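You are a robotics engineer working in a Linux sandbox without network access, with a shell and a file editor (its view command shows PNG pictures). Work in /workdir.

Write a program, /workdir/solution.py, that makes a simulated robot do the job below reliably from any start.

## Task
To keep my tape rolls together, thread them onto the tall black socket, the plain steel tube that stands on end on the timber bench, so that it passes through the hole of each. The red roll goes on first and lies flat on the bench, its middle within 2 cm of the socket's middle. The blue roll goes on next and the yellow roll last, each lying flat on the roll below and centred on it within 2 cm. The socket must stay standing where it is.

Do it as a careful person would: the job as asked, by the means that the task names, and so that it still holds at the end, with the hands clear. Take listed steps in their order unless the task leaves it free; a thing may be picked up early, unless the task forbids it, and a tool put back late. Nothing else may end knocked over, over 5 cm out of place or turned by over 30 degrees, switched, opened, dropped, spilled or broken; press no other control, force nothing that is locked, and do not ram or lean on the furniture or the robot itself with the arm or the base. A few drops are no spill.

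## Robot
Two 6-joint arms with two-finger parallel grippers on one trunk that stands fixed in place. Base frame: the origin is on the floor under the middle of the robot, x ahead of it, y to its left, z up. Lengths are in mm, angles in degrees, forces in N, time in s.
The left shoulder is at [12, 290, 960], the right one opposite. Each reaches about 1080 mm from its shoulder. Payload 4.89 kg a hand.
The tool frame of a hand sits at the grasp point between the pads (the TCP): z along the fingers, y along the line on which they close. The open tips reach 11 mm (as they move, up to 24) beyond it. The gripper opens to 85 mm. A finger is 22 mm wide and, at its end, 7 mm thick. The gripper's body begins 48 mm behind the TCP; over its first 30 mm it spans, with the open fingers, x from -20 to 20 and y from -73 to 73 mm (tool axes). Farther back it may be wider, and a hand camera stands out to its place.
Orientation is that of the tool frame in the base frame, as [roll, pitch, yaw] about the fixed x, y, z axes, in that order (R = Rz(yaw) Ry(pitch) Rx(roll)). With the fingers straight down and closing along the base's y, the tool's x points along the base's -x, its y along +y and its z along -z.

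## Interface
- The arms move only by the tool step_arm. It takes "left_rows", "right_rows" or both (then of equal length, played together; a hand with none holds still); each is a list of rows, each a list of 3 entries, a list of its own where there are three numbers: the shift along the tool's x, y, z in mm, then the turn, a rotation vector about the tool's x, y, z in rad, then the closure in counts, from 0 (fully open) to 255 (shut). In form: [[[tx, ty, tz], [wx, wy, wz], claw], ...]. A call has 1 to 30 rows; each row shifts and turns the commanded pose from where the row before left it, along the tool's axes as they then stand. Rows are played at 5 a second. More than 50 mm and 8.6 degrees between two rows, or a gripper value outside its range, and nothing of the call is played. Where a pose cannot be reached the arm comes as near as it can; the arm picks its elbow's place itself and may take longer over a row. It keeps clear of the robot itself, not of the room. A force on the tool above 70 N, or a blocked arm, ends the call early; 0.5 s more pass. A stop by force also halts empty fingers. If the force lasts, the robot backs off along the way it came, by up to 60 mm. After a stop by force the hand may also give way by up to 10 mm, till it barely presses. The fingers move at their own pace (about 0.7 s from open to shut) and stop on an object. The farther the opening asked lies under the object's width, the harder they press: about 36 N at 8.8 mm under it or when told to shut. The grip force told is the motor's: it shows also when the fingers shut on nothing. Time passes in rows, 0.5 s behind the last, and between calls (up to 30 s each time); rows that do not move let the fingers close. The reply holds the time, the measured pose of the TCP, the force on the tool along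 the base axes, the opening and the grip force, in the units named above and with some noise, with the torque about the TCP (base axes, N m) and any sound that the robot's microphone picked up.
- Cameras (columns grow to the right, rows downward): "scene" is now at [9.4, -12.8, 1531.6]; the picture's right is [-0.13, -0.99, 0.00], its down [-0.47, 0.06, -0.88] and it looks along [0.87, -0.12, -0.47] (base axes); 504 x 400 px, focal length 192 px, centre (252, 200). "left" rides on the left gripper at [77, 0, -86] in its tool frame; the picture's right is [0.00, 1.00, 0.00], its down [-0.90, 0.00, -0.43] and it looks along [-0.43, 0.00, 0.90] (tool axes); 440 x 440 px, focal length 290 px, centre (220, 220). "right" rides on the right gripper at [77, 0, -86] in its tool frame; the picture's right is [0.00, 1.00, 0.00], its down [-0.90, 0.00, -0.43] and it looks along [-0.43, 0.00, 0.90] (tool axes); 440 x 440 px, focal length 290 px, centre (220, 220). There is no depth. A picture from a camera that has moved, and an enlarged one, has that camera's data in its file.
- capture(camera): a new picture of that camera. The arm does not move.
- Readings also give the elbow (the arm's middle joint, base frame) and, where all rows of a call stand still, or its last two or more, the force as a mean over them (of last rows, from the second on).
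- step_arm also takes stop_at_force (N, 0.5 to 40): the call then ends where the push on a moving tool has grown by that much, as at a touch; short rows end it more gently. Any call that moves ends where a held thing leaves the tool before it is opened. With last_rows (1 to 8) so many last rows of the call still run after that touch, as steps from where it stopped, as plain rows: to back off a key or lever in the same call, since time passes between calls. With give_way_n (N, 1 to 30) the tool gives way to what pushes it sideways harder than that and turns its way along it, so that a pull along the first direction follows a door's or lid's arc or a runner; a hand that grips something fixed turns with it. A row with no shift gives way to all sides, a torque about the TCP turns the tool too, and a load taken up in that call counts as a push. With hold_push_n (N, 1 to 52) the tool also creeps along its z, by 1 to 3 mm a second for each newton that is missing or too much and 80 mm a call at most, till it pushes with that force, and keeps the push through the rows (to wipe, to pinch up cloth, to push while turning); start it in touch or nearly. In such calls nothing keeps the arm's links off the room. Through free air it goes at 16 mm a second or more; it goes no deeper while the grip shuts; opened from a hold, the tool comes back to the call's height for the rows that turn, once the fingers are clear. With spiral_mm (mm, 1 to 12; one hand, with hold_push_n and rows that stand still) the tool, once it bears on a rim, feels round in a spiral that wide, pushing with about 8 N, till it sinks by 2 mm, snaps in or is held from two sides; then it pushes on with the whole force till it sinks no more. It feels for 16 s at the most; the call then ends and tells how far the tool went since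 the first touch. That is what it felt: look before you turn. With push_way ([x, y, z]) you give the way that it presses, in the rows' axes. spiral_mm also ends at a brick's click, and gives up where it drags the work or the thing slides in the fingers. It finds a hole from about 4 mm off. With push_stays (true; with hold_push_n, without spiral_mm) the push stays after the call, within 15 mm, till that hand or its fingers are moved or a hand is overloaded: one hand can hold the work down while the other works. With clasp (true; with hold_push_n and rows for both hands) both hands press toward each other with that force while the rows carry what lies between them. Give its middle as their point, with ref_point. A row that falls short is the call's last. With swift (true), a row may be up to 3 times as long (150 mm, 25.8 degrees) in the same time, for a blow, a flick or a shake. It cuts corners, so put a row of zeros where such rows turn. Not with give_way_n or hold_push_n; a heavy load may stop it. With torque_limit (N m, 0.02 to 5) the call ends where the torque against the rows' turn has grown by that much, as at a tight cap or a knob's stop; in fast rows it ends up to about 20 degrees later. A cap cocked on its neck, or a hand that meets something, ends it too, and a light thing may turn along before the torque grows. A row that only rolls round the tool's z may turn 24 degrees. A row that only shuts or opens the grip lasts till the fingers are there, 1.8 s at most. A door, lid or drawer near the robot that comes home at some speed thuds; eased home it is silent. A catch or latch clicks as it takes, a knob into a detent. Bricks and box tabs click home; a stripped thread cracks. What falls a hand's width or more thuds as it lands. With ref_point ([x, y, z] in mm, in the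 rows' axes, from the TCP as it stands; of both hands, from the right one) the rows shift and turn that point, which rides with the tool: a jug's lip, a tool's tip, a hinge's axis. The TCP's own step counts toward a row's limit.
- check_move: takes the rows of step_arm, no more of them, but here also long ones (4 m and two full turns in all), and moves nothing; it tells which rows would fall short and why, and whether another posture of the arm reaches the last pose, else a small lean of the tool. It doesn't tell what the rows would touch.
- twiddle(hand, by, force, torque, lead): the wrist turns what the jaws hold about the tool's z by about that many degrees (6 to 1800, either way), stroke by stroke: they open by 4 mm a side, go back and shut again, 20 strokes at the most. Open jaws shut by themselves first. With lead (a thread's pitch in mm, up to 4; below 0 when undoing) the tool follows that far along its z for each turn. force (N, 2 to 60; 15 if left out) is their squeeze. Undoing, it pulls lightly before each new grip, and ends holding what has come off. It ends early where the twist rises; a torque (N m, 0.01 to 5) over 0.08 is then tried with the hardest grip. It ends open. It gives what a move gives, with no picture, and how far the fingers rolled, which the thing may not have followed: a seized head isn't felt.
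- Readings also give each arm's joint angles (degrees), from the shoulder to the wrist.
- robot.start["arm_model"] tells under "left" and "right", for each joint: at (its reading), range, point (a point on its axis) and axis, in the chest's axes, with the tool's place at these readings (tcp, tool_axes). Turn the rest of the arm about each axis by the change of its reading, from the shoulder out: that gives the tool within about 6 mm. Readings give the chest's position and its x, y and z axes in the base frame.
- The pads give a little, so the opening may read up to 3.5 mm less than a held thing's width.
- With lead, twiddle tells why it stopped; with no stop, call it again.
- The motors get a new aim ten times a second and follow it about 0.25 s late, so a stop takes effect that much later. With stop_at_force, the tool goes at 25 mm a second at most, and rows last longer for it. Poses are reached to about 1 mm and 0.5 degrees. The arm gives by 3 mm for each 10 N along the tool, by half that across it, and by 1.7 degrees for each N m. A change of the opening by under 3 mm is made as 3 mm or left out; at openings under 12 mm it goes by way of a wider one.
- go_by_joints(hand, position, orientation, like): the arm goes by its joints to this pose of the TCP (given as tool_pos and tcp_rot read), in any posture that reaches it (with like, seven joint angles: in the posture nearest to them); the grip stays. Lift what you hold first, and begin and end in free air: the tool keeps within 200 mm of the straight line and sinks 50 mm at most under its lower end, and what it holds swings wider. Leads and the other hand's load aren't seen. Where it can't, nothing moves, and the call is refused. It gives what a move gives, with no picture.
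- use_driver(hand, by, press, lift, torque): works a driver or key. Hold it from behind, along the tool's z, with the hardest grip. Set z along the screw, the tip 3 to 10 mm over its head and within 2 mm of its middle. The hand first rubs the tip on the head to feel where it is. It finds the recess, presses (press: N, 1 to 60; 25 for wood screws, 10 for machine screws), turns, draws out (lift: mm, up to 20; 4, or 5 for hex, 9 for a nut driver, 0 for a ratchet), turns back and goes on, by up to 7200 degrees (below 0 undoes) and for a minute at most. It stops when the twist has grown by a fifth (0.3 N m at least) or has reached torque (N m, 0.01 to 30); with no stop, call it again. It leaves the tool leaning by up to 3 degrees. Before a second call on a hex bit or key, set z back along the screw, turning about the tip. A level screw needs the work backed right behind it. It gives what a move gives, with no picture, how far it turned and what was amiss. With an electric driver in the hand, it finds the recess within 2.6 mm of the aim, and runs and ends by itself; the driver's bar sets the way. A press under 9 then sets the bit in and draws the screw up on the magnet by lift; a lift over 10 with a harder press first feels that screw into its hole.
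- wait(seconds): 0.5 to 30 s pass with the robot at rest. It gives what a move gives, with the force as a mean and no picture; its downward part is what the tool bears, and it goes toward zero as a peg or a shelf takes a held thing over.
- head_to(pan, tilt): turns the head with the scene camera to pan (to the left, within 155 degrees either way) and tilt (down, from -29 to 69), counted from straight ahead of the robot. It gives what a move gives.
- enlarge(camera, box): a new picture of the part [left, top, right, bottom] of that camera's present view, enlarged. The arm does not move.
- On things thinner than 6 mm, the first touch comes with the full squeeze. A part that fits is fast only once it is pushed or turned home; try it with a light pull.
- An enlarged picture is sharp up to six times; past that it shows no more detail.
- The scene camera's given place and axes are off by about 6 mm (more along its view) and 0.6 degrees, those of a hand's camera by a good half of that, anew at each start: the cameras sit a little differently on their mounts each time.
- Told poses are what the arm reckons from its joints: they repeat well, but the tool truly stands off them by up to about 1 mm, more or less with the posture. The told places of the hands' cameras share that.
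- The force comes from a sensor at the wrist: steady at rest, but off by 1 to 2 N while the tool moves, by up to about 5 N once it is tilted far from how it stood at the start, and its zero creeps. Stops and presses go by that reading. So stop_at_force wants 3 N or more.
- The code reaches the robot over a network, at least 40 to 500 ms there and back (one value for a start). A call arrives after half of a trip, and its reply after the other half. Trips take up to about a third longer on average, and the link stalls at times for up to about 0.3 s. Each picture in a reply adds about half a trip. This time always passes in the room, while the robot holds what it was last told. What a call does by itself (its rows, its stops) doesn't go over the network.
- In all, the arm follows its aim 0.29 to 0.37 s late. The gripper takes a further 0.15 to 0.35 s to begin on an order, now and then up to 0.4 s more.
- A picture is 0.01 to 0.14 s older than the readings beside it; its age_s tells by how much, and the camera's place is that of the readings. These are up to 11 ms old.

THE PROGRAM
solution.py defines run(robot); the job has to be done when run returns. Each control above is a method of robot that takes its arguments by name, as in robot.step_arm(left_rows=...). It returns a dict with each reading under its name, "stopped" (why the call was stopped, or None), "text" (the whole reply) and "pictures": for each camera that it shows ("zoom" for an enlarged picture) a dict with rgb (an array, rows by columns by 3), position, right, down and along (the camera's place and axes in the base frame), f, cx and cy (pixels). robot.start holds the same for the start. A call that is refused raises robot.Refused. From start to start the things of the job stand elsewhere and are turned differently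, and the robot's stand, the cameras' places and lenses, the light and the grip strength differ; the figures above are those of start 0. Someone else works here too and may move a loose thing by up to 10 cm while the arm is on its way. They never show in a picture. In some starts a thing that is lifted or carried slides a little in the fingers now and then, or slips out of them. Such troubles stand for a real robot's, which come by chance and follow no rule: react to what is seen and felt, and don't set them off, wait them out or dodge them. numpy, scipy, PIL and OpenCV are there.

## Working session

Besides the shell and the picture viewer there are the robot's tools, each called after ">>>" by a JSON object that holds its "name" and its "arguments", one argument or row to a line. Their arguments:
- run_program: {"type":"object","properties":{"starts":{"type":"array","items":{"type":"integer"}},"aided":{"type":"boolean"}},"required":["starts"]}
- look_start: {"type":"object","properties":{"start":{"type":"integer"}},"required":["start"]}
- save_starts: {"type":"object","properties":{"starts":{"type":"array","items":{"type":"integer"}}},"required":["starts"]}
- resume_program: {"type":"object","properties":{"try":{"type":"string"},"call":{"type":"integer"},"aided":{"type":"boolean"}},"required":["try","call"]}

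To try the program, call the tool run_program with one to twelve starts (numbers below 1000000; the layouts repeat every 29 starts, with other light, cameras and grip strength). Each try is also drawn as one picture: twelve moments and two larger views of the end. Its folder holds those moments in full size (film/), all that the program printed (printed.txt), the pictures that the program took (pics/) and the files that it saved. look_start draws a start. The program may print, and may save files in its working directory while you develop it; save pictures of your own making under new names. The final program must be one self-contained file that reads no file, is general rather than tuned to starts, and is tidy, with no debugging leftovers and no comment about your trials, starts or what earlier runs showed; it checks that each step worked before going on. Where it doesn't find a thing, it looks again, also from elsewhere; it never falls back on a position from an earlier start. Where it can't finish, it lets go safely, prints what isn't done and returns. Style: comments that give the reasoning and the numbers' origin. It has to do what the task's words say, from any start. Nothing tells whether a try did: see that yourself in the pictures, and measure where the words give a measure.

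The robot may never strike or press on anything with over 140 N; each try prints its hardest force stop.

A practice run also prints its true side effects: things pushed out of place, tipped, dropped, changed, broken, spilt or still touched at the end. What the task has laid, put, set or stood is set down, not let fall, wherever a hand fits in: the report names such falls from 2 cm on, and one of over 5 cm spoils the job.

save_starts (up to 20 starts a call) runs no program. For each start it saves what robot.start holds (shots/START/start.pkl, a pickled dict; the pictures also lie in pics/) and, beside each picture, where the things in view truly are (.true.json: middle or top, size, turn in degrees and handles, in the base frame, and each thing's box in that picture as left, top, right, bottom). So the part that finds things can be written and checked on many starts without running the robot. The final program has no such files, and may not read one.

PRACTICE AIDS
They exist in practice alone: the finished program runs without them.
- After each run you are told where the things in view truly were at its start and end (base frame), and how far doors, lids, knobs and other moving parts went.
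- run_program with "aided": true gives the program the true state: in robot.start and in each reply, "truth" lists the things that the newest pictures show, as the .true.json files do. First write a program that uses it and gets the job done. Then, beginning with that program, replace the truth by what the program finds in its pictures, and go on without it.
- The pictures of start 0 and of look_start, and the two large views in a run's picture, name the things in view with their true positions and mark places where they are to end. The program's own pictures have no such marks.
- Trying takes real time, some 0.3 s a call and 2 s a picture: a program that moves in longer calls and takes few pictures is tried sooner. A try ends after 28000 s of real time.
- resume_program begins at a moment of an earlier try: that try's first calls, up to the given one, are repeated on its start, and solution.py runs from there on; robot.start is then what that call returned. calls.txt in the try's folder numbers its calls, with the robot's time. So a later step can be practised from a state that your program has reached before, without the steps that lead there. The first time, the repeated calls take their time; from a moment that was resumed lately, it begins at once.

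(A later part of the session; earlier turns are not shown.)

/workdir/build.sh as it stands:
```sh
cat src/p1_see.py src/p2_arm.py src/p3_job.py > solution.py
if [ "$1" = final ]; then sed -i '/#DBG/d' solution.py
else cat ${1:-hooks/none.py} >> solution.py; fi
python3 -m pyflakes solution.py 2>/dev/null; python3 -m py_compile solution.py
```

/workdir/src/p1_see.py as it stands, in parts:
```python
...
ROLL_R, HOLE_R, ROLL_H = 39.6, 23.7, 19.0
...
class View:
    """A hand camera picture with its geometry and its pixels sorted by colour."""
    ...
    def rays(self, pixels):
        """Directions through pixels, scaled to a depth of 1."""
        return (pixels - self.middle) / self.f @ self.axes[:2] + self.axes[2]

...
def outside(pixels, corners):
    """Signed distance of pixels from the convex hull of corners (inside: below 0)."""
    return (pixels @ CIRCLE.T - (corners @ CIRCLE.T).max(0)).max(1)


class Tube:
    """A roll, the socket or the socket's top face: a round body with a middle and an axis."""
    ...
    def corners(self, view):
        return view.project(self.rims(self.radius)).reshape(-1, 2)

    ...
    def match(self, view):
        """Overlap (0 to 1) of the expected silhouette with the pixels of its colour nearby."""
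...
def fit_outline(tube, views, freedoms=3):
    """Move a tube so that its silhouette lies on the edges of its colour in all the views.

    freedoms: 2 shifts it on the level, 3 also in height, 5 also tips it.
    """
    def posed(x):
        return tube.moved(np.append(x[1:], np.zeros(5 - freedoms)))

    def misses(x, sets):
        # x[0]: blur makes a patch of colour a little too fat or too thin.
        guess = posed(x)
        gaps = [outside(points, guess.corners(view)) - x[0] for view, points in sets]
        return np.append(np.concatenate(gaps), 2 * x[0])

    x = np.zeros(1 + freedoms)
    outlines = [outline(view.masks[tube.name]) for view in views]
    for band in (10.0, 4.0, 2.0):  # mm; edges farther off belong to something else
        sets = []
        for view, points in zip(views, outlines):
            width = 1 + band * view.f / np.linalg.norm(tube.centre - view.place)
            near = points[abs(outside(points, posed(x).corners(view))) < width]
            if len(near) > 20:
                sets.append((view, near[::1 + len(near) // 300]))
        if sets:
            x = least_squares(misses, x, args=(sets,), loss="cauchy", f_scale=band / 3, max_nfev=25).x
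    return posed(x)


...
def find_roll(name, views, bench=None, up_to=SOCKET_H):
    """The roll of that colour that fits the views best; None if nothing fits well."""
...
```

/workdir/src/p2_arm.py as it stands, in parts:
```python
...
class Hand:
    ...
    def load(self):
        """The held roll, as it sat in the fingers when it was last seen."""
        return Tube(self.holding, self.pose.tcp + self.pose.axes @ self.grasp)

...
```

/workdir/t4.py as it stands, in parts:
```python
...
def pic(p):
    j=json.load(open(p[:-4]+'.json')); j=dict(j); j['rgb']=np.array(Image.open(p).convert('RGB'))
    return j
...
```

```bash
cd /workdir && cat src/p3_job.py; cat hooks/*.py
```

```text
# ---------------------------------------------------------------- the bench as last seen

class Scene:
    """What a set of views shows: the socket, the rolls on it, the loose ones, the clutter."""

    def __init__(self, views, bench):
        self.bench, self.socket, self.stack = bench, None, []
        self.loose = {name: roll for name in ORDER if (roll := find_roll(name, views, bench))}
        for roll in sorted(self.loose.values(), key=lambda r: r.bottom):
            if socket := socket_in(roll, views, bench):
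                self.socket = socket
                self.stack = self.rolls_under(roll, views) + [roll]
        self.socket = self.socket or find_socket(views, bench)
        for roll in self.stack:
            self.loose.pop(roll.name, None)
        self.clutter = Clutter(views, bench, self.things)

    def seat(self, level):
        """The middle of a roll that lies on the socket with so many under it."""
        return np.append(self.socket.centre[:2], self.bench + (level + 0.5) * ROLL_H)

    def rolls_under(self, top, views):
        """The rolls under the top one, which show only as bands of colour."""
        rolls = []
        for level in range(round((top.bottom - self.bench) / ROLL_H)):
            middle = self.seat(level)
            share = {name: 0.0 for name in ORDER if name != top.name}
            for view in views:
                facing = np.degrees(np.arctan2(*(view.place - middle)[1::-1]))
                band = middle + ROLL_R * np.array([heading(facing + a) for a in range(-50, 51, 10)])
                for name in share:
                    share[name] += view.sample(view.masks[name], band)[1].mean()
            name = max(share, key=share.get)
            if share[name] > 0.5:  # half a band in all the views together
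                rolls.append(Tube(name, middle))
        return rolls

    @property
    def things(self):
        return [*self.loose.values(), *self.stack, *([self.socket] if self.socket else [])]

    @property
    def missing(self):
        seen = [thing.name for thing in self.things]
        return [name for name in ("socket", *ORDER) if name not in seen]

    def distance(self, points, but=()):
        gaps = [thing.distance(points) for thing in self.things if thing not in but]
        return np.min([self.clutter.distance(points), *gaps], axis=0)


# ---------------------------------------------------------------- the job

class Way(NamedTuple):
    """What has to stay the same while a roll is held, so that it stays level."""
    hand: Hand
    side: float
    lean: float


class Hold(NamedTuple):
    """How a hand can hold a roll at some place: its clearance, its Pose, the Pose above."""
    gap: float
    low: Pose
    high: Pose


class Job:
    def __init__(self, robot):
        self.hands = [Hand(robot, "right"), Hand(robot, "left")]  # at work, and parked
        self.scene = self.bench = self.way = None
        self.done = ()  # the rolls last seen on the socket, as far as they are in order

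    @property
    def hand(self):
        return self.hands[0]

    # ---- planning

    def clearance(self, hand, joints, but=()):
        """The least gap between an arm, with what it carries, and the things on the bench."""
        balls, radii = hand.shape(joints)
        return (self.scene.distance(balls, but) - radii).min()

    def holds(self, middle, but=(), leans=LEANS):
        """The roomiest Hold on a roll at this place, for each Way that has room there."""
        best, worth = {}, {}
        for hand, lean, azimuth in product(self.hands, leans, range(-90, 91, 5)):
            tcp = middle - SETBACK * heading(azimuth) + UP * (GRIP_HEIGHT - ROLL_H / 2)
            low = hand.model.solve(tcp, leaning(azimuth, lean))
            high = low and hand.model.at_height(low, self.bench + CARRY_HEIGHT)
            if not high:
                continue
            way, gap = Way(hand, low.side, lean), self.clearance(hand, low.joints, but)
            # Beyond ROOMY more room is worth nothing; then a nearly straight wrist reaches best.
            value = min(gap, ROOMY) - 0.05 * abs(abs(low.joints[5]) - 162)
            if gap >= TIGHT and value > worth.get(way, -np.inf):
                worth[way], best[way] = value, Hold(gap, low, high)
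        return best

    def best_way(self, *ends):
        """The Way with the most room at all of these ends; None if none serves them all."""
        def worth(way):
            # Changing hands or turning the wrist over pays only where room is short.
            gap = min(ROOMY / 2, *(end[way].gap for end in ends))
            return gap - 5 * (way.hand is not self.hand) - (way.side > 0) - (way.lean != LEAN)

        ways = [way for way in ends[0] if all(way in end for end in ends)]
        return max(ways, key=worth, default=None)

    def travel(self, goal):
        """Go to a Pose: directly if that is clear, else by the lowest clear way over things."""
        hand, now = self.hand, self.hand.pose
        if self.scene is None:  # so far only at the height at which the hands start
            return hand.swing([goal])
        enough = min(ROOMY, self.clearance(hand, now.joints), self.clearance(hand, goal.joints)) - 5
        best, best_gap = None, -np.inf
        for level in np.arange(min(now.tcp[2], goal.tcp[2]), LOOK_HEIGHT + 41, 40):
            route = [hand.model.at_height(p, level) for p in (now, goal) if level > p.tcp[2] + 1] + [goal]
            if not all(route):
                continue
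            gap = min(self.clearance(hand, joints) for a, b in pairwise([now, *route]) for joints in
                      np.linspace(a.joints, b.joints, int(abs(a.joints - b.joints).max() / 2) + 3))
            if gap > best_gap:
                best, best_gap = route, gap
            if gap >= enough:
                break
        dbg("   travel", goal.tcp.round(), hand.name, len(best or []), float(best_gap), round(enough)) #DBG
        if best_gap < min(0, enough):
            raise Trouble("there is no clear way for the arm")
        hand.swing(best)

    def turn_wrist(self, side):
        """The last joint goes the long way round, high up and before the bench."""
        hand = self.hand
        if self.scene and hand.pose.side != side:
            self.travel(hand.station(*STATIONS[1], side=-side))
            hand.swing([hand.station(*STATIONS[1], side=side)])

    def withdraw(self):
        self.turn_wrist(-1)
        self.travel(self.hand.station(*STATIONS[0]))

    def change_hands(self):
        self.withdraw()
        self.hand.swing([self.hand.station(*PARKING)])
        self.hands.reverse()
        self.hand.swing([self.hand.station(*STATIONS[0])])

    # ---- looking

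    def look_from(self, stations):
        """Views from these places; a hand's first ones also show how its camera sits."""
        hand, views = self.hand, []
        self.turn_wrist(-1)
        for x, y in stations[::-1] if hand.pose.tcp[1] * hand.inward > 0 else stations:
            self.travel(hand.station(x, y))
            views.append(hand.look())
        if hand.mount is None:
            mount, agreement = mount_error(views, hand.pose)
            dbg("   mount", hand.name, mount, float(100 * agreement)) #DBG
            if agreement < 0.7:
                raise Trouble("the fingers don't show clearly in the hand camera")
            hand.mount = mount
            for view in views:
                view.correct(mount)
        return views

    def take_stock(self, views):
        """Make a new Scene of the views. Gives what is amiss in it, or None."""
        self.bench = self.bench or bench_height(views)
        if not self.bench:
            return "no roll is to be seen"
        scene = self.scene = Scene(views, self.bench)
        dbg("   scene", self.bench, [(t.name, t.centre.round(1).tolist()) for t in scene.things], len(scene.stack)) #DBG
        stack = tuple(roll.name for roll in scene.stack)
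        if scene.missing:
            return "not found: " + ", ".join(scene.missing)
        if stack != ORDER[:len(stack)]:
            return "the rolls on the socket are out of order: " + ", ".join(stack)
        self.done = stack
        return None

    def roll_below(self, expected, within):
        """The roll in a new picture from above, if it is within so many mm of its place."""
        view = self.hand.look()
        roll = find_roll(expected.name, [view], self.bench, CARRY_HEIGHT)
        roll = roll and fit_rims(roll, view)
        if roll: dbg("   see", roll.name, roll.centre.round(1), round(roll.tilt, 1), round(roll.match(view), 2)) #DBG
        if not roll or np.linalg.norm(roll.centre - expected.centre) > within or roll.match(view) < 0.7:
            raise Trouble(f"the {expected.name} roll is not where it was")
        return roll, view

    # ---- handling

    def pick(self, roll, way, hold):
        """Take the roll across its outside, checking its place twice on the way down."""
        hand, offset, self.way = way.hand, hold.low.tcp - roll.centre, way
        if hand is not self.hand:
            self.change_hands()
        if hand.mount is None:
            self.look_from(STATIONS)
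        self.turn_wrist(way.side)
        self.travel(hold.high)
        # A survey is right to 5 mm; a roll farther off has been moved and needs a new plan.
        seen, _ = self.roll_below(roll, within=12)
        if hand.feel(seen.centre + offset + UP * 35):  # the tips 17 mm over the roll
            raise Trouble(f"something is in the way over the {roll.name} roll")
        seen, _ = self.roll_below(seen, within=8)
        aim = seen.centre + offset
        hand.line(np.append(aim[:2], hand.pose.tcp[2] - 8))
        if hand.feel(aim):
            if hand.pose.tcp[2] > aim[2] + 7:
                raise Trouble(f"a finger came down on something at the {roll.name} roll")
            hand.line(hand.pose.tcp + UP * 3)  # the tips are on the bench, and grow as they shut
        hand.jaws(GRIP)
        dbg("   grip", hand.state[hand.name + "_width"], hand.state[hand.name + "_grip_force"], hand.pose.tcp) #DBG
        if not hand.roll_between_pads:
            raise Trouble(f"the fingers missed the {roll.name} roll")
        hand.carries(self.roll_below(Tube(roll.name, hand.pose.tcp - offset), within=7)[0])
        del self.scene.loose[roll.name]
        self.rise()

    def rise(self):
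        """Straight up to the height for carrying, at 75 mm a second."""
        tcp = self.hand.pose.tcp
        if self.bench and tcp[2] < self.bench + CARRY_HEIGHT - 5:
            self.hand.line(np.append(tcp[:2], self.bench + CARRY_HEIGHT), step=15)

    def set_down(self, floor):
        """Lower the held roll until it bears at the height floor, then let go and rise."""
        hand = self.hand
        for _ in range(4):
            # The floor is known to about 4 mm; if no touch is felt, each round goes deeper.
            touched = hand.feel(hand.pose.tcp - UP * (max(0, hand.load.bottom - floor) + 6))
            # The roll may have slid in the fingers, so its height is taken from a picture.
            roll = fit_outline(hand.load, [hand.look()])
            dbg("   down", touched, hand.pose.tcp, round(roll.bottom - floor, 1)) #DBG
            if touched and roll.bottom < floor + 8:
                hand.jaws(OPEN)
                self.rise()
                return roll
            if touched:
                hand.line(hand.pose.tcp + UP * 3)
        raise Trouble(f"the {hand.holding} roll does not come down")

    def thread(self, hold):
        """Bring the held roll's hole over the socket by sight, and lower it along it."""
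        hand, scene = self.hand, self.scene
        self.travel(hold.high)
        top = Tube("socket top", scene.socket.centre + UP * SOCKET_H / 2)
        for _ in range(4):
            # One picture shows both, so the camera's and the arm's errors cancel.
            roll, view = self.roll_below(hand.load, within=15)
            hand.carries(roll)
            top = fit_outline(top, [view], freedoms=2)
            dbg("   top", top.centre.round(1), round(top.match(view), 2)) #DBG
            if top.match(view) < 0.6:
                raise Trouble("the socket is not where it was")
            if roll.tilt > 10:  # at 10 degrees the hole has narrowed by 4 mm
                raise Trouble(f"the {roll.name} roll hangs askew in the fingers")
            # Staying 1.5 mm short gives the palm that much more room behind the socket.
            forward = np.cross(UP, hand.pose.axes[:, 1])
            miss = (top.centre - roll.centre - 1.5 * forward) * [1, 1, 0]
            if np.linalg.norm(miss) < 1.5:
                scene.stack.append(self.set_down(self.bench + len(scene.stack) * ROLL_H))
                return
            hand.line(hand.pose.tcp + miss)
        raise Trouble("the hole does not come over the socket")

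    def set_aside(self, onward=None):
        """Put the held roll on a roomy patch of bare bench nearby.

        With onward, the Holds at its goal, only where one of those ways can take it again.
        """
        hand, scene = self.hand, self.scene
        spots = scene.clutter.spots + UP * ROLL_H / 2
        room = scene.distance(spots)
        # 130 mm around the middle leave room for the open hand beside its neighbours.
        worth = np.minimum(room, 130) - 0.15 * np.linalg.norm(spots - hand.pose.tcp, axis=1)
        for k in np.argsort(-worth)[:40]:
            holds = self.holds(spots[k]) if room[k] > ROLL_R + 10 else {}
            here = holds.get(self.way)
            if here and (onward is None or self.best_way(holds, onward)):
                dbg("   aside", spots[k], float(room[k]), float(here.gap)) #DBG
                self.travel(here.high)
                roll = self.set_down(self.bench)
                scene.loose[roll.name] = roll
                return
        raise Trouble("there is no free place to put the roll down")

    def advance(self):
        """Thread the next roll, or else shift the roll that keeps this from being done.

        False if no hand has room for either.
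        """
        scene = self.scene
        roll, seat = scene.loose[ORDER[len(scene.stack)]], scene.seat(len(scene.stack))

        def ends(*gone):
            but = [roll, scene.socket, *scene.stack, *gone]
            free = scene.distance(seat[None], but)[0] > ROLL_R + TIGHT
            return self.holds(roll.centre, [roll, *gone]), self.holds(seat, but, [LEAN]) if free else {}

        picks, places = ends()
        dbg("   plan", roll.name, [{f"{w.hand.name[0]}{w.side:+.0f}/{w.lean:.0f}": round(v.gap) for w, v in e.items()} for e in (picks, places)]) #DBG
        picks, places = HOOK(self, picks, places) #DBG
        if way := self.best_way(picks, places):
            self.pick(roll, way, picks[way])
            self.thread(places[way])
            return True
        if picks and places:  # no one Way serves both ends, so the roll changes Ways on the bench
            way = self.best_way(picks)
            self.pick(roll, way, picks[way])
            self.set_aside(onward=places)
            return True
        for other in scene.loose.values():
            if other is not roll and all(ends(other)) and (picks := self.holds(other.centre, [other])):
                way = self.best_way(picks)
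                self.pick(other, way, picks[way])
                self.set_aside()
                return True
        return False

    def look_and_act(self):
        """Look along the bench and take the next step. Gives what prevents that, or None.

        Where a thing isn't seen, or unseen space leaves no room, more views are added:
        from further places, then with the other hand.
        """
        views = []
        for number, stations in enumerate((STATIONS, SPARE_STATIONS) * 2):
            if number == 2:
                self.change_hands()
            views += self.look_from(stations)
            amiss = self.take_stock(views)
            if not amiss and (self.done == ORDER or self.advance()):
                return None
        return amiss or f"no hand has room for the {ORDER[len(self.done)]} roll"

    def free_hand(self):
        """After a Trouble: put down what is held, open, and rise."""
        hand = self.hand
        with attempt():
            if hand.holding:
                self.rise()
                self.set_aside()
        with attempt():
            if hand.holding:  # as a last resort, straight down until it bears on something
                hand.feel(hand.pose.tcp - UP * (hand.load.bottom - self.bench + 6))
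        with attempt():
            hand.jaws(OPEN)
            self.rise()

    def work(self):
        """Thread roll after roll, each after a fresh look, until all are seen in place."""
        with attempt():
            self.hands[1].swing([self.hands[1].station(*PARKING)])
        dead_ends = 0
        for _ in range(ROUNDS):
            try:
                if amiss := self.look_and_act():
                    print(amiss)
                    dead_ends += 1  # once may be someone moving a thing between two views
            except Trouble as trouble:
                print(trouble)
                dbg("TROUBLE", trouble, self.hand.state["time"], self.hand.pose.tcp) #DBG
                self.free_hand()
            if self.done == ORDER or dead_ends == 2:
                break
        with attempt():
            self.withdraw()


def run(robot):
    job = Job(robot)
    job.work()
    if job.done == ORDER:
        print("Done: the red, blue and yellow rolls lie on the socket in that order.")
    else:
        print("Not done: these rolls were not seen on the socket: " + ", ".join(ORDER[len(job.done):]))
def HOOK(job, picks, places): return picks, places
# red: steep picks only, twice; blue: a Trouble over the socket; then blue is "blocked" by yellow
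N = {"steep": 0, "trouble": 0, "block": 0}
def HOOK(job, picks, places):
    n = len(job.scene.stack)
    if n == 0 and N["steep"] < 1:
        steep = {w: h for w, h in picks.items() if w.lean != LEAN}
        low = min(w.lean for w in steep)
        return {w: h for w, h in steep.items() if w.lean == low}, places
    if n == 1 and N["trouble"] and not N["block"]:
        N["block"] = 1
        return {}, places
    return picks, places
_thread, _aside = Job.thread, Job.set_aside
def thread(self, hold):
    if len(self.scene.stack) == 1 and not N["trouble"]:
        N["trouble"] = 1
        self.travel(hold.high)
        raise Trouble("test")
    _thread(self, hold)
def aside(self, onward=None):
    _aside(self, onward)
    N["steep"] = 1
Job.thread, Job.set_aside = thread, aside
# first three plans: no room (so all 18 views are taken); then only the left hand may pick
N = [0]
def HOOK(job, picks, places):
    N[0] += 1
    if N[0] <= 3:
        job.scene.loose = {"red": job.scene.loose["red"]}
        return {}, places
    if N[0] == 4:
        return {w: h for w, h in picks.items() if w.hand.name == "left" and w.lean == 10} or picks, places
    return picks, places
```

```bash
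cd /workdir && ls runs | tail -8; for d in runs/012*; do echo == $d; head -30 $d/dbg.txt; ls $d/pics | head -30 | tr '\n' ' '; done
```

```text
010_start25
010_start26
010_start8
011_start22
011_start28
012_start14
012_start27
012_start32
== runs/012_start14
   mount right [-1.8, -0.5, 5.5] 100.0
   scene 1068.8 [('red', [756.1, 156.6, 1078.3]), ('blue', [818.2, -69.3, 1078.5]), ('yellow', [698.2, 50.4, 1078.1]), ('socket', [805.9, 25.9, 1106.3])] 0
   plan red [{'r-1/46': 17, 'r+1/46': 29, 'r-1/28': 30, 'r+1/28': 35, 'l+1/46': 27, 'l-1/46': 29, 'l+1/28': 23, 'l-1/28': 30, 'l+1/10': 30, 'l-1/10': 31}, {'r-1/46': 20, 'r+1/46': 6, 'l+1/46': 18, 'l-1/46': 5}]
   travel [500.0, -290.0, 1350.0] right 1 187.8 25
   travel [500.0, 290.0, 1350.0] left 1 177.7 25
   travel [500.0, 100.0, 1350.0] left 1 165.2 25
   travel [500.0, -90.0, 1350.0] left 1 168.4 25
   travel [500.0, -280.0, 1350.0] left 1 192.4 25
   mount left [1.1, -3.2, 2.2] 97.3
   travel [753.0, 156.0, 1191.0] left 1 62.8 25
   see red [757.6, 156.2, 1079.1] 0.8 0.9
TROUBLE the red roll is not where it was 52.0 [754.3, 155.9, 1123.7]
   travel [500.0, 290.0, 1350.0] left 1 82.1 25
   travel [500.0, 100.0, 1350.0] left 1 165.1 25
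   travel [500.0, -90.0, 1350.0] left 1 168.6 25
   travel [500.0, -280.0, 1350.0] left 1 192.4 25
   scene 1068.8 [('red', [756.2, 156.9, 1077.8]), ('blue', [818.3, -69.1, 1078.2]), ('yellow', [698.5, 50.4, 1075.4]), ('socket', [805.1, 25.5, 1106.3])] 0
   plan red [{'l+1/46': 28, 'l-1/46': 30, 'l+1/28': 24, 'l-1/28': 31, 'l+1/10': 26, 'l-1/10': 30, 'r-1/46': 19, 'r+1/46': 31, 'r-1/28': 31, 'r+1/28': 35}, {'l+1/46': 19, 'l-1/46': 4, 'r-1/46': 20, 'r+1/46': 5}]
   travel [753.0, 156.0, 1191.0] left 1 62.2 25
   see red [757.5, 156.5, 1078.9] 0.9 0.9
TROUBLE the red roll is not where it was 77.2 [754.0, 155.0, 1122.4]
   travel [500.0, 290.0, 1350.0] left 1 81.4 25
   travel [500.0, 100.0, 1350.0] left 1 171.2 25
   travel [500.0, -90.0, 1350.0] left 1 172.3 25
   travel [500.0, -280.0, 1350.0] left 1 189.5 25
   scene 1068.8 [('red', [756.0, 157.1, 1077.8]), ('blue', [818.5, -68.9, 1077.8]), ('yellow', [698.3, 50.7, 1075.3]), ('socket', [804.9, 25.7, 1106.3])] 0
   plan red [{'l+1/46': 28, 'l-1/46': 30, 'l+1/28': 24, 'l-1/28': 31, 'l+1/10': 25, 'l-1/10': 30, 'r-1/46': 19, 'r+1/46': 31, 'r-1/28': 31, 'r+1/28': 35}, {'l+1/46': 17, 'l-1/46': 4, 'r-1/46': 21, 'r+1/46': 5}]
   travel [753.0, 156.0, 1191.0] left 1 61.3 25
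   see red [757.6, 156.4, 1079.3] 0.8 1.0
TROUBLE the red roll is not where it was 102.3 [754.0, 155.5, 1124.1]
000_left.json 000_left.png 000_right.json 000_right.png 000_scene.json 000_scene.png 005_right.json 005_right.png 007_right.json 007_right.png 009_right.json 009_right.png 012_right.json 012_right.png 019_left.json 019_left.png 021_left.json 021_left.png 024_left.json 024_left.png 026_left.json 026_left.png 029_left.json 029_left.png 031_left.json 031_left.png 037_left.json 037_left.png 039_left.json 039_left.png == runs/012_start27
   mount right [-1.9, 0.2, 1.8] 100.0
   scene 1070.9 [('red', [740.1, 270.2, 1080.3]), ('blue', [767.2, -79.2, 1080.4]), ('yellow', [622.5, 129.7, 1081.0]), ('socket', [743.8, 41.5, 1108.4])] 0
   plan red [{'r-1/46': 7, 'r+1/46': 32, 'l-1/46': 36, 'l-1/28': 16, 'l+1/10': 21, 'l-1/10': 21}, {'r-1/46': 31, 'r+1/46': 16, 'l+1/46': 33, 'l-1/46': 28}]
   travel [500.0, -290.0, 1350.0] right 1 143.0 25
   travel [500.0, 290.0, 1350.0] left 1 134.1 25
   travel [500.0, 100.0, 1350.0] left 1 127.5 25
   travel [500.0, -90.0, 1350.0] left 1 128.7 25
   travel [500.0, -280.0, 1350.0] left 1 147.6 25
   mount left [-0.6, -2.9, -2.7] 100.0
   travel [740.0, 267.0, 1193.0] left 1 46.2 25
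TROUBLE the red roll is not where it was 48.5 [741.9, 267.6, 1193.1]
   travel [500.0, 290.0, 1350.0] left 2 39.7 25
   travel [500.0, 100.0, 1350.0] left 1 127.5 25
   travel [500.0, -90.0, 1350.0] left 1 129.0 25
   travel [500.0, -280.0, 1350.0] left 1 147.6 25
   scene 1070.9 [('red', [741.7, 269.6, 1078.7]), ('blue', [768.3, -80.1, 1079.2]), ('yellow', [623.9, 129.8, 1077.6]), ('socket', [744.5, 41.4, 1108.4])] 0
   plan red [{'l-1/46': 36, 'l-1/28': 16, 'l+1/10': 18, 'l-1/10': 21, 'r-1/46': 6, 'r+1/46': 32}, {'l+1/46': 33, 'l-1/46': 30, 'r-1/46': 32, 'r+1/46': 17}]
   travel [742.0, 267.0, 1193.0] left 1 45.7 25
   see red [741.2, 271.6, 1079.2] 0.6 1.0
TROUBLE the red roll is not where it was 73.2 [741.0, 268.5, 1122.8]
   travel [500.0, 290.0, 1350.0] left 1 27.0 25
   travel [500.0, 100.0, 1350.0] left 1 126.0 25
   travel [500.0, -90.0, 1350.0] left 1 127.1 25
   travel [500.0, -280.0, 1350.0] left 1 147.7 25
   scene 1070.9 [('red', [819.1, 304.9, 1079.1]), ('blue', [768.5, -79.8, 1079.3]), ('yellow', [623.7, 129.6, 1078.3]), ('socket', [744.8, 41.5, 1108.4])] 0
   plan red [{'l-1/10': 25}, {'l+1/46': 32, 'l-1/46': 29, 'r-1/46': 32, 'r+1/46': 17}]
   travel [819.0, 302.0, 1193.0] left 1 24.7 20
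TROUBLE the red roll is not where it was 96.3 [818.6, 302.6, 1193.5]
   travel [500.0, 290.0, 1350.0] left 1 18.2 19
   travel [500.0, 100.0, 1350.0] left 1 130.5 25
000_left.json 000_left.png 000_right.json 000_right.png 000_scene.json 000_scene.png 005_right.json 005_right.png 007_right.json 007_right.png 010_right.json 010_right.png 012_right.json 012_right.png 019_left.json 019_left.png 021_left.json 021_left.png 024_left.json 024_left.png 026_left.json 026_left.png 029_left.json 029_left.png 033_left.json 033_left.png 035_left.json 035_left.png 037_left.json 037_left.png == runs/012_start32
   mount right [-0.5, -0.5, -4.3] 100.0
   scene 1070.0 [('red', [684.1, 115.1, 1079.5]), ('blue', [806.5, -280.7, 1081.2]), ('yellow', [650.9, -76.2, 1078.8]), ('socket', [906.9, -99.6, 1107.5])] 0
   plan red [{'r-1/46': 46, 'r+1/46': 64, 'r-1/28': 44, 'r+1/28': 72, 'r-1/10': 39, 'r+1/10': 55, 'l+1/46': 15, 'l-1/46': 42, 'l+1/28': 23, 'l-1/28': 39, 'l+1/10': 32, 'l-1/10': 31}, {'r-1/46': 36}]
   travel [681.0, 114.0, 1192.0] right 1 12.5 25
   see red [684.0, 116.8, 1079.8] 0.5 1.0
   see red [684.0, 117.0, 1079.5] 0.1 0.9
   grip 79.2 25.9 [680.3, 116.5, 1087.9]
TROUBLE the red roll is not where it was 39.2 [680.3, 116.5, 1087.9]
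   travel [500.0, 280.0, 1350.0] right 1 11.4 25
   travel [500.0, 90.0, 1350.0] right 1 153.5 25
   travel [500.0, -100.0, 1350.0] right 1 145.0 25
   travel [500.0, -290.0, 1350.0] right 1 145.0 25
   scene 1070.0 [('red', [684.1, 116.1, 1079.4]), ('blue', [806.3, -281.0, 1081.2]), ('yellow', [650.7, -76.4, 1078.9]), ('socket', [907.3, -99.8, 1107.5])] 0
   plan red [{'r-1/46': 45, 'r+1/46': 63, 'r-1/28': 43, 'r+1/28': 71, 'r-1/10': 38, 'r+1/10': 55, 'l+1/46': 14, 'l-1/46': 41, 'l+1/28': 23, 'l-1/28': 38, 'l+1/10': 32, 'l-1/10': 31}, {'r-1/46': 36}]
   travel [681.0, 115.0, 1192.0] right 1 50.2 25
   see red [683.7, 117.7, 1079.4] 0.5 1.0
   see red [683.8, 117.9, 1079.5] 0.2 1.0
   grip 79.2 26.0 [680.9, 117.3, 1088.6]
TROUBLE the red roll is not where it was 75.4 [680.9, 117.3, 1088.6]
   travel [500.0, 280.0, 1350.0] right 1 12.3 25
   travel [500.0, 90.0, 1350.0] right 1 150.9 25
   travel [500.0, -100.0, 1350.0] right 1 145.0 25
   travel [500.0, -290.0, 1350.0] right 1 145.0 25
   scene 1070.0 [('red', [683.9, 116.5, 1079.1]), ('blue', [806.0, -280.9, 1082.1]), ('yellow', [650.9, -76.5, 1079.0]), ('socket', [906.9, -99.7, 1107.5])] 0
   plan red [{'r-1/46': 44, 'r+1/46': 63, 'r-1/28': 43, 'r+1/28': 70, 'r-1/10': 38, 'r+1/10': 54, 'l+1/46': 14, 'l-1/46': 40, 'l+1/28': 23, 'l-1/28': 37, 'l+1/10': 33, 'l-1/10': 33}, {'r-1/46': 36}]
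   travel [681.0, 116.0, 1192.0] right 1 49.8 25
   see red [683.9, 118.3, 1079.6] 0.4 1.0
   see red [683.7, 118.3, 1079.6] 0.3 1.0
   grip 79.2 25.3 [680.6, 117.7, 1088.6]
TROUBLE the red roll is not where it was 111.7 [680.6, 117.7, 1088.6]
000_left.json 000_left.png 000_right.json 000_right.png 000_scene.json 000_scene.png 005_right.json 005_right.png 007_right.json 007_right.png 010_right.json 010_right.png 012_right.json 012_right.png 015_right.json 015_right.png 017_right.json 017_right.png 023_right.json 023_right.png 028_right.json 028_right.png 031_right.json 031_right.png 033_right.json 033_right.png 036_right.json 036_right.png 039_right.json 039_right.png 
```

```bash
cd /workdir && cat sheet.py t4.py && python3 sheet.py v/a.png 3 440 runs/012_start14/pics/029_left.png runs/012_start14/pics/031_left.png runs/012_start27/pics/029_left.png runs/012_start32/pics/015_right.png runs/012_start32/pics/017_right.png runs/012_start32/pics/023_right.png
```

```text
import sys,glob
from PIL import Image, ImageDraw
def sheet(files,out,cols=4,sz=440):
    rows=(len(files)+cols-1)//cols
    W=Image.new('RGB',(sz*cols,sz*rows))
    for j,f in enumerate(files):
        im=Image.open(f).convert('RGB'); k=sz/max(im.size); im=im.resize((int(im.size[0]*k),int(im.size[1]*k)),Image.LANCZOS)
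        ImageDraw.Draw(im).text((2,2),'/'.join(f.split('/')[-3:]),fill=(0,255,0))
        W.paste(im,(sz*(j%cols),sz*(j//cols)))
    W.save(out)
if __name__=='__main__': sheet(sys.argv[4:],sys.argv[1],int(sys.argv[2]),int(sys.argv[3]))
import json,sys,glob,numpy as np
from PIL import Image
exec(open('solution.py').read())
def pic(p):
    j=json.load(open(p[:-4]+'.json')); j=dict(j); j['rgb']=np.array(Image.open(p).convert('RGB'))
    return j
def surveys(d):
    "groups of consecutive survey pictures"
    out=[];cur=[]
    for p in sorted(glob.glob(d+'/pics/*_right.png'))[1:]:
        j=pic(p)
        if j['position'][2]>1440: cur.append((p,j))
        elif cur: out.append(cur);cur=[]
        if len(cur)==4: out.append(cur);cur=[]
    return out
if __name__=='__main__':
    for g in surveys(sys.argv[1]):
        views=[View(j) for p,j in g]
        sc=Scene(views,None if len(sys.argv)<3 else float(sys.argv[2]))
        print(g[0][0][-14:],sc.bench,[(t.name,t.centre.round(1).tolist()) for t in sc.things],len(sc.stack))
```

View /workdir/v/a.png

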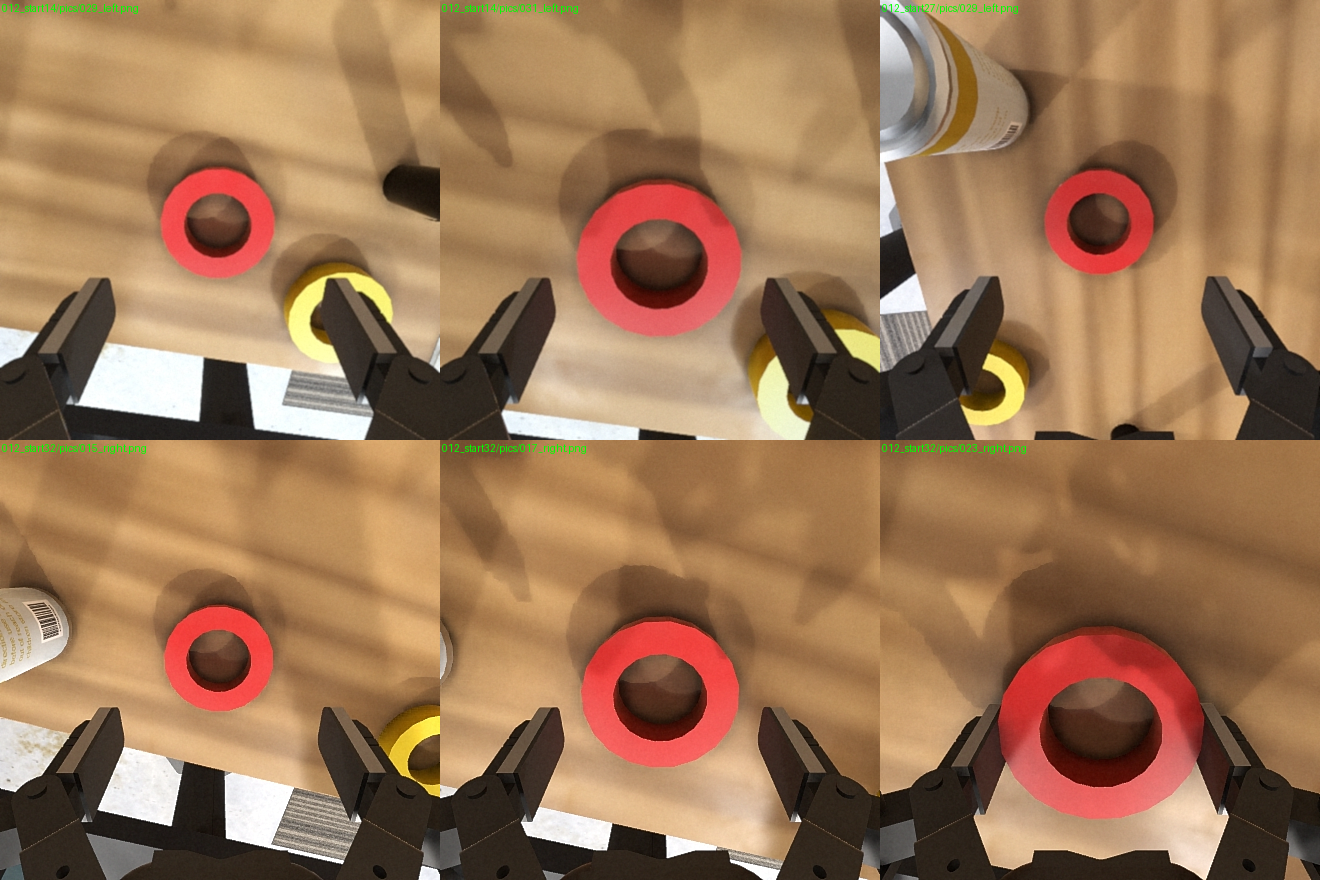

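```bash
cd /workdir && cat > t10.py <<'E'
import sys
exec(open('t4.py').read().split("def surveys")[0])
fs=sys.argv[2:]
tiles=[]
for f in fs:
    v=View(pic(f))
    log = np.log(cv2.GaussianBlur(v.rgb, (0, 0), 0.8) + 6)
    im=v.rgb.copy()*0.5
    for n,c in (("red",(255,0,0)),("blue",(0,0,255)),("yellow",(255,255,0))):
        im[v.masks[n]>0]=c
    tiles.append(im.astype(np.uint8))
    r=find_roll(sys.argv[1],[v])
    print(f, None if r is None else (r.centre.round(1), round(r.match(v),2)))
while len(tiles)%3: tiles.append(tiles[0]*0)
Image.fromarray(np.vstack([np.hstack(tiles[i:i+3]) for i in range(0,len(tiles),3)])).save('v/b.png')
E
python3 t10.py red runs/012_start14/pics/029_left.png runs/012_start14/pics/031_left.png runs/012_start27/pics/029_left.png runs/012_start32/pics/015_right.png runs/012_start32/pics/017_right.png runs/012_start32/pics/023_right.png
```

```text
runs/012_start14/pics/029_left.png (array([ 755.2,  157.1, 1081.5]), np.float64(0.97))
runs/012_start14/pics/031_left.png None
runs/012_start27/pics/029_left.png None
runs/012_start32/pics/015_right.png (array([ 682.8,  115.9, 1075.2]), np.float64(0.97))
runs/012_start32/pics/017_right.png (array([ 688.4,  117.7, 1090.3]), np.float64(0.6))
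runs/012_start32/pics/023_right.png None
```

View /workdir/v/b.png

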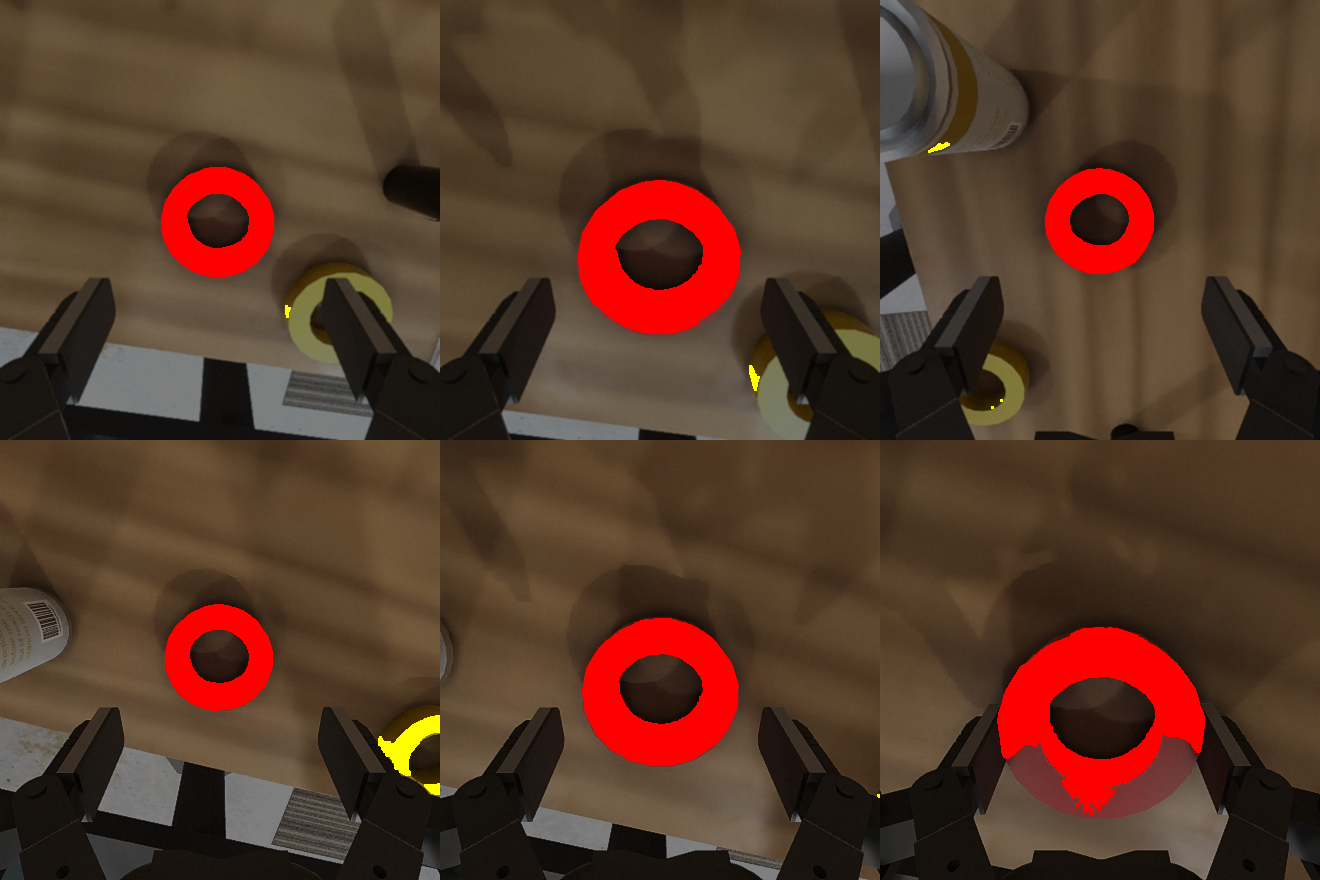

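```bash
cd /workdir && cat > t11.py <<'E'
import sys
exec(open('t4.py').read().split("def surveys")[0])
for f in sys.argv[1:]:
    view=View(pic(f)); name='red'
    count, labels, stats, _ = cv2.connectedComponentsWithStats(view.masks[name])
    for k in range(1,count):
        if stats[k, cv2.CC_STAT_AREA] < 250: continue
        patch = np.argwhere(labels == k)[:, ::-1].astype(np.float32)
        pixel, radius = cv2.minEnclosingCircle(patch)
        ray = view.rays(np.array(pixel)) * ROLL_R * view.f / radius
        c=[Tube(name, view.place + ray * scale) for scale in np.linspace(0.85, 1.15, 11)]
        print(f,[round(t.match(view),2) for t in c])
        roll=max(c,key=lambda t:t.match(view)); print(roll.centre)
        roll=fit_outline(roll,[view]); print(roll.centre,roll.match(view))
E
python3 t11.py runs/012_start14/pics/031_left.png runs/012_start27/pics/029_left.png runs/012_start32/pics/017_right.png; diff <(sed -n '/^def fit_outline/,/^def fit_rims/p' src_v1/p1_see.py) <(sed -n '/^def fit_outline/,/^def fit_rims/p' src/p1_see.py)
```

```text
runs/012_start14/pics/031_left.png [np.float64(0.35), np.float64(0.41), np.float64(0.49), np.float64(0.56), np.float64(0.63), np.float64(0.74), np.float64(0.83), np.float64(0.92), np.float64(0.92), np.float64(0.87), np.float64(0.8)]
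[ 754.8418714   156.76304601 1082.44091567]
[ 761.73902832  158.07773263 1096.71493381] 0.5808383233532934
runs/012_start27/pics/029_left.png [np.float64(0.38), np.float64(0.46), np.float64(0.55), np.float64(0.61), np.float64(0.71), np.float64(0.79), np.float64(0.89), np.float64(0.96), np.float64(0.9), np.float64(0.81), np.float64(0.76)]
[ 741.65130582  266.91724936 1075.79822944]
[ 742.60999597  276.93647075 1109.78982918] 0.4807692307692308
runs/012_start32/pics/017_right.png [np.float64(0.36), np.float64(0.41), np.float64(0.5), np.float64(0.57), np.float64(0.66), np.float64(0.76), np.float64(0.85), np.float64(0.95), np.float64(0.96), np.float64(0.87), np.float64(0.79)]
[ 681.38444808  115.59375233 1071.29050173]
[ 688.43285543  117.71999249 1090.29026984] 0.6028225806451613
```

```bash
cd /workdir && python3 - <<'E'
import re
s=open('src/p1_see.py').read()
old=s[s.index("        # x[0]: blur makes a patch"):s.index("    x = np.zeros(1 + freedoms)")]
new='''        # x[0]: blur makes a patch of colour a little too fat or too thin. In a single view
        # that looks just like a change of range, so each point also pulls it toward zero.
        guess = posed(x)
        gaps = np.concatenate([outside(points, guess.corners(view)) for view, points in sets])
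        return np.append(gaps - x[0], np.full_like(gaps, 0.3 * x[0]))

'''
open('src/p1_see.py','w').write(s.replace(old,new))
E
sh build.sh; python3 t11.py runs/012_start14/pics/031_left.png runs/012_start27/pics/029_left.png runs/012_start32/pics/017_right.png; ls shots/3 shots/3/pics; python3 -c "
import json;d=json.load(open('/workdir/shots/3/pics/000_scene.true.json'));print(str(d)[:1500])"; ls runs/012_start14; cat t6.py
```

```text
runs/012_start14/pics/031_left.png [np.float64(0.35), np.float64(0.41), np.float64(0.49), np.float64(0.56), np.float64(0.63), np.float64(0.74), np.float64(0.83), np.float64(0.92), np.float64(0.92), np.float64(0.87), np.float64(0.8)]
[ 754.8418714   156.76304601 1082.44091567]
[ 754.95975805  156.93885972 1080.16636159] 0.9764453961456103
runs/012_start27/pics/029_left.png [np.float64(0.38), np.float64(0.46), np.float64(0.55), np.float64(0.61), np.float64(0.71), np.float64(0.79), np.float64(0.89), np.float64(0.96), np.float64(0.9), np.float64(0.81), np.float64(0.76)]
[ 741.65130582  266.91724936 1075.79822944]
[ 741.45571913  267.56518387 1076.53530824] 0.9596602972399151
runs/012_start32/pics/017_right.png [np.float64(0.36), np.float64(0.41), np.float64(0.5), np.float64(0.57), np.float64(0.66), np.float64(0.76), np.float64(0.85), np.float64(0.95), np.float64(0.96), np.float64(0.87), np.float64(0.79)]
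[ 681.38444808  115.59375233 1071.29050173]
[ 682.11030415  115.90085908 1073.75567359] 0.9828693790149893
shots/3:
pics
start.pkl

shots/3/pics:
000_left.json
000_left.png
000_left.true.json
000_right.json
000_right.png
000_right.true.json
000_scene.json
000_scene.png
000_scene.true.json
{'time_s': 0.0, 'things': [{'name': 'tape roll', 'centre': [684.0, 117.0, 1079.0], 'size': [80.0, 80.0, 19.0], 'yaw': 44.0, 'tilt': 0, 'foot_top_z': [1070.0, 1089.0], 'box': [234, 249, 254, 265]}, {'name': 'tape roll', 'centre': [808.0, -279.0, 1080.0], 'size': [80.0, 80.0, 19.0], 'yaw': -95.0, 'tilt': 0, 'foot_top_z': [1070.0, 1089.0], 'box': [327, 238, 346, 251]}, {'name': 'tape roll', 'centre': [651.0, -75.0, 1080.0], 'size': [80.0, 80.0, 19.0], 'yaw': 180.0, 'tilt': 0, 'foot_top_z': [1070.0, 1089.0], 'box': [283, 256, 305, 273]}, {'name': 'impact socket', 'centre': [908.0, -98.0, 1107.0], 'size': [31.0, 31.0, 75.0], 'yaw': -90.0, 'tilt': 0, 'foot_top_z': [1070.0, 1145.0], 'box': [290, 218, 297, 235]}, {'name': 'shop rag', 'centre': [644.0, -250.0, 1071.0], 'corners': [[698.0, -349.0, 1071.0], [691.0, -148.0, 1071.0], [591.0, -151.0, 1071.0], [599.0, -350.0, 1071.0]], 'top_z': 1078.0, 'own_corners': [[591.0, -151.0, 1071.0], [599.0, -350.0, 1071.0], [604.0, -352.0, 1073.0], [592.0, -154.0, 1074.0]], 'lies_open': 0.52, 'box': [311, 260, 378, 280]}, {'name': 'polish tin', 'centre': [670.0, 260.0, 1130.0], 'size': [58.0, 58.0, 120.0], 'yaw': -90.0, 'tilt': 0, 'foot_top_z': [1070.0, 1190.0], 'box': [199, 229, 215, 263]}]}
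calls.txt
dbg.txt
film
film.png
pics
printed.txt
solution.py
"""survey perception over all recorded unaided runs, against the layouts' true places"""
import sys,glob,json,pickle,numpy as np
from t4 import *
from multiprocessing import Pool
CAM=np.array([[0,1,0],[-0.9028,0,-0.43],[-0.43,0,0.9028]])
def tool_of(v):
    R=v.axes.T@CAM
    return Pose(v.told-R@np.array([76.6,0,-85.8]),R,None)
def truth(st):
    T=[]
    for f in glob.glob(f'shots/{st%29}/pics/*.true.json'):
        T+=[t for t in json.load(open(f))['things'] if t['name'] in('tape roll','impact socket') and t['centre'][2]<1110]
    rolls=sorted({tuple(t['centre']) for t in T if t['name']=='tape roll'},key=lambda c:c[1])
    out=dict(zip(('blue','yellow','red'),map(np.array,rolls))); assert len(rolls)==3
    out['socket']=np.array([t['centre'] for t in T if t['name']!='tape roll'][0])
    return out
def groups(d):
    P=[(p,pic(p)) for p in sorted(glob.glob(d+'/pics/*_right.png'))[1:]]
    out=[];cur=[]
    for p,j in P:
        v=View.__new__(View); v.axes=np.array([j['right'],j['down'],j['along']]); v.told=np.array(j['position'])
        t=tool_of(v).tcp
        if min(np.linalg.norm(t-[x,y,1350]) for x,y in STATIONS)<8:
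            cur.append((p,j))
            if len(cur)==4: out.append(cur); cur=[]
        else: cur=[]
    return out
def one(d):
    T=truth(int(d.split('start')[1])); mount=None; bench=None; rows=[]
    for g in groups(d):
        views=[View(j) for p,j in g]
        if mount is None: mount,ag=mount_error(views,tool_of(views[-1]))
        for v in views: v.correct(mount)
        bench=bench or bench_height(views); sc=Scene(views,bench)
        errs={}
        for t in sc.things:
            if t.name=='socket': e=t.centre-T['socket']
            elif t in sc.stack: e=t.centre-np.append(T['socket'][:2]-[2,0],1079.5+19*ORDER.index(t.name))
            else: e=t.centre-T[t.name]
            errs[t.name]=e
        rows.append((d,g[0][0][-13:-10],bench,[t.name for t in sc.stack],sc.missing,errs,ag))
    return rows
if __name__=='__main__':
    global_=sys.modules['t4']; global_.Clutter=lambda *a:True
    with Pool() as P: rows=sum(P.map(one,sorted(sum((glob.glob(a) for a in sys.argv[1:]),[]))),[])
    for d,n,b,st,miss,errs,ag in rows:
        bad={k:e.round().tolist() for k,e in errs.items() if np.linalg.norm(e[:2])>(9 if k=='socket' or k in st else 4) or abs(e[2])>4}
        if miss or bad or tuple(st)!=ORDER[:len(st)]: print(d,n,round(b,1),st,'MISSING' if miss else '',miss,bad)
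    print(len(rows),'surveys; bench',np.round([min(r[2] for r in rows),max(r[2] for r in rows)],1),'agreement',min(r[6] for r in rows))
    for k in ('red','blue','yellow','socket'):
        E=np.array([r[5][k] for r in rows if k in r[5]]); print(k,np.median(E,0).round(1),np.percentile(abs(E),90,axis=0).round(1))
```

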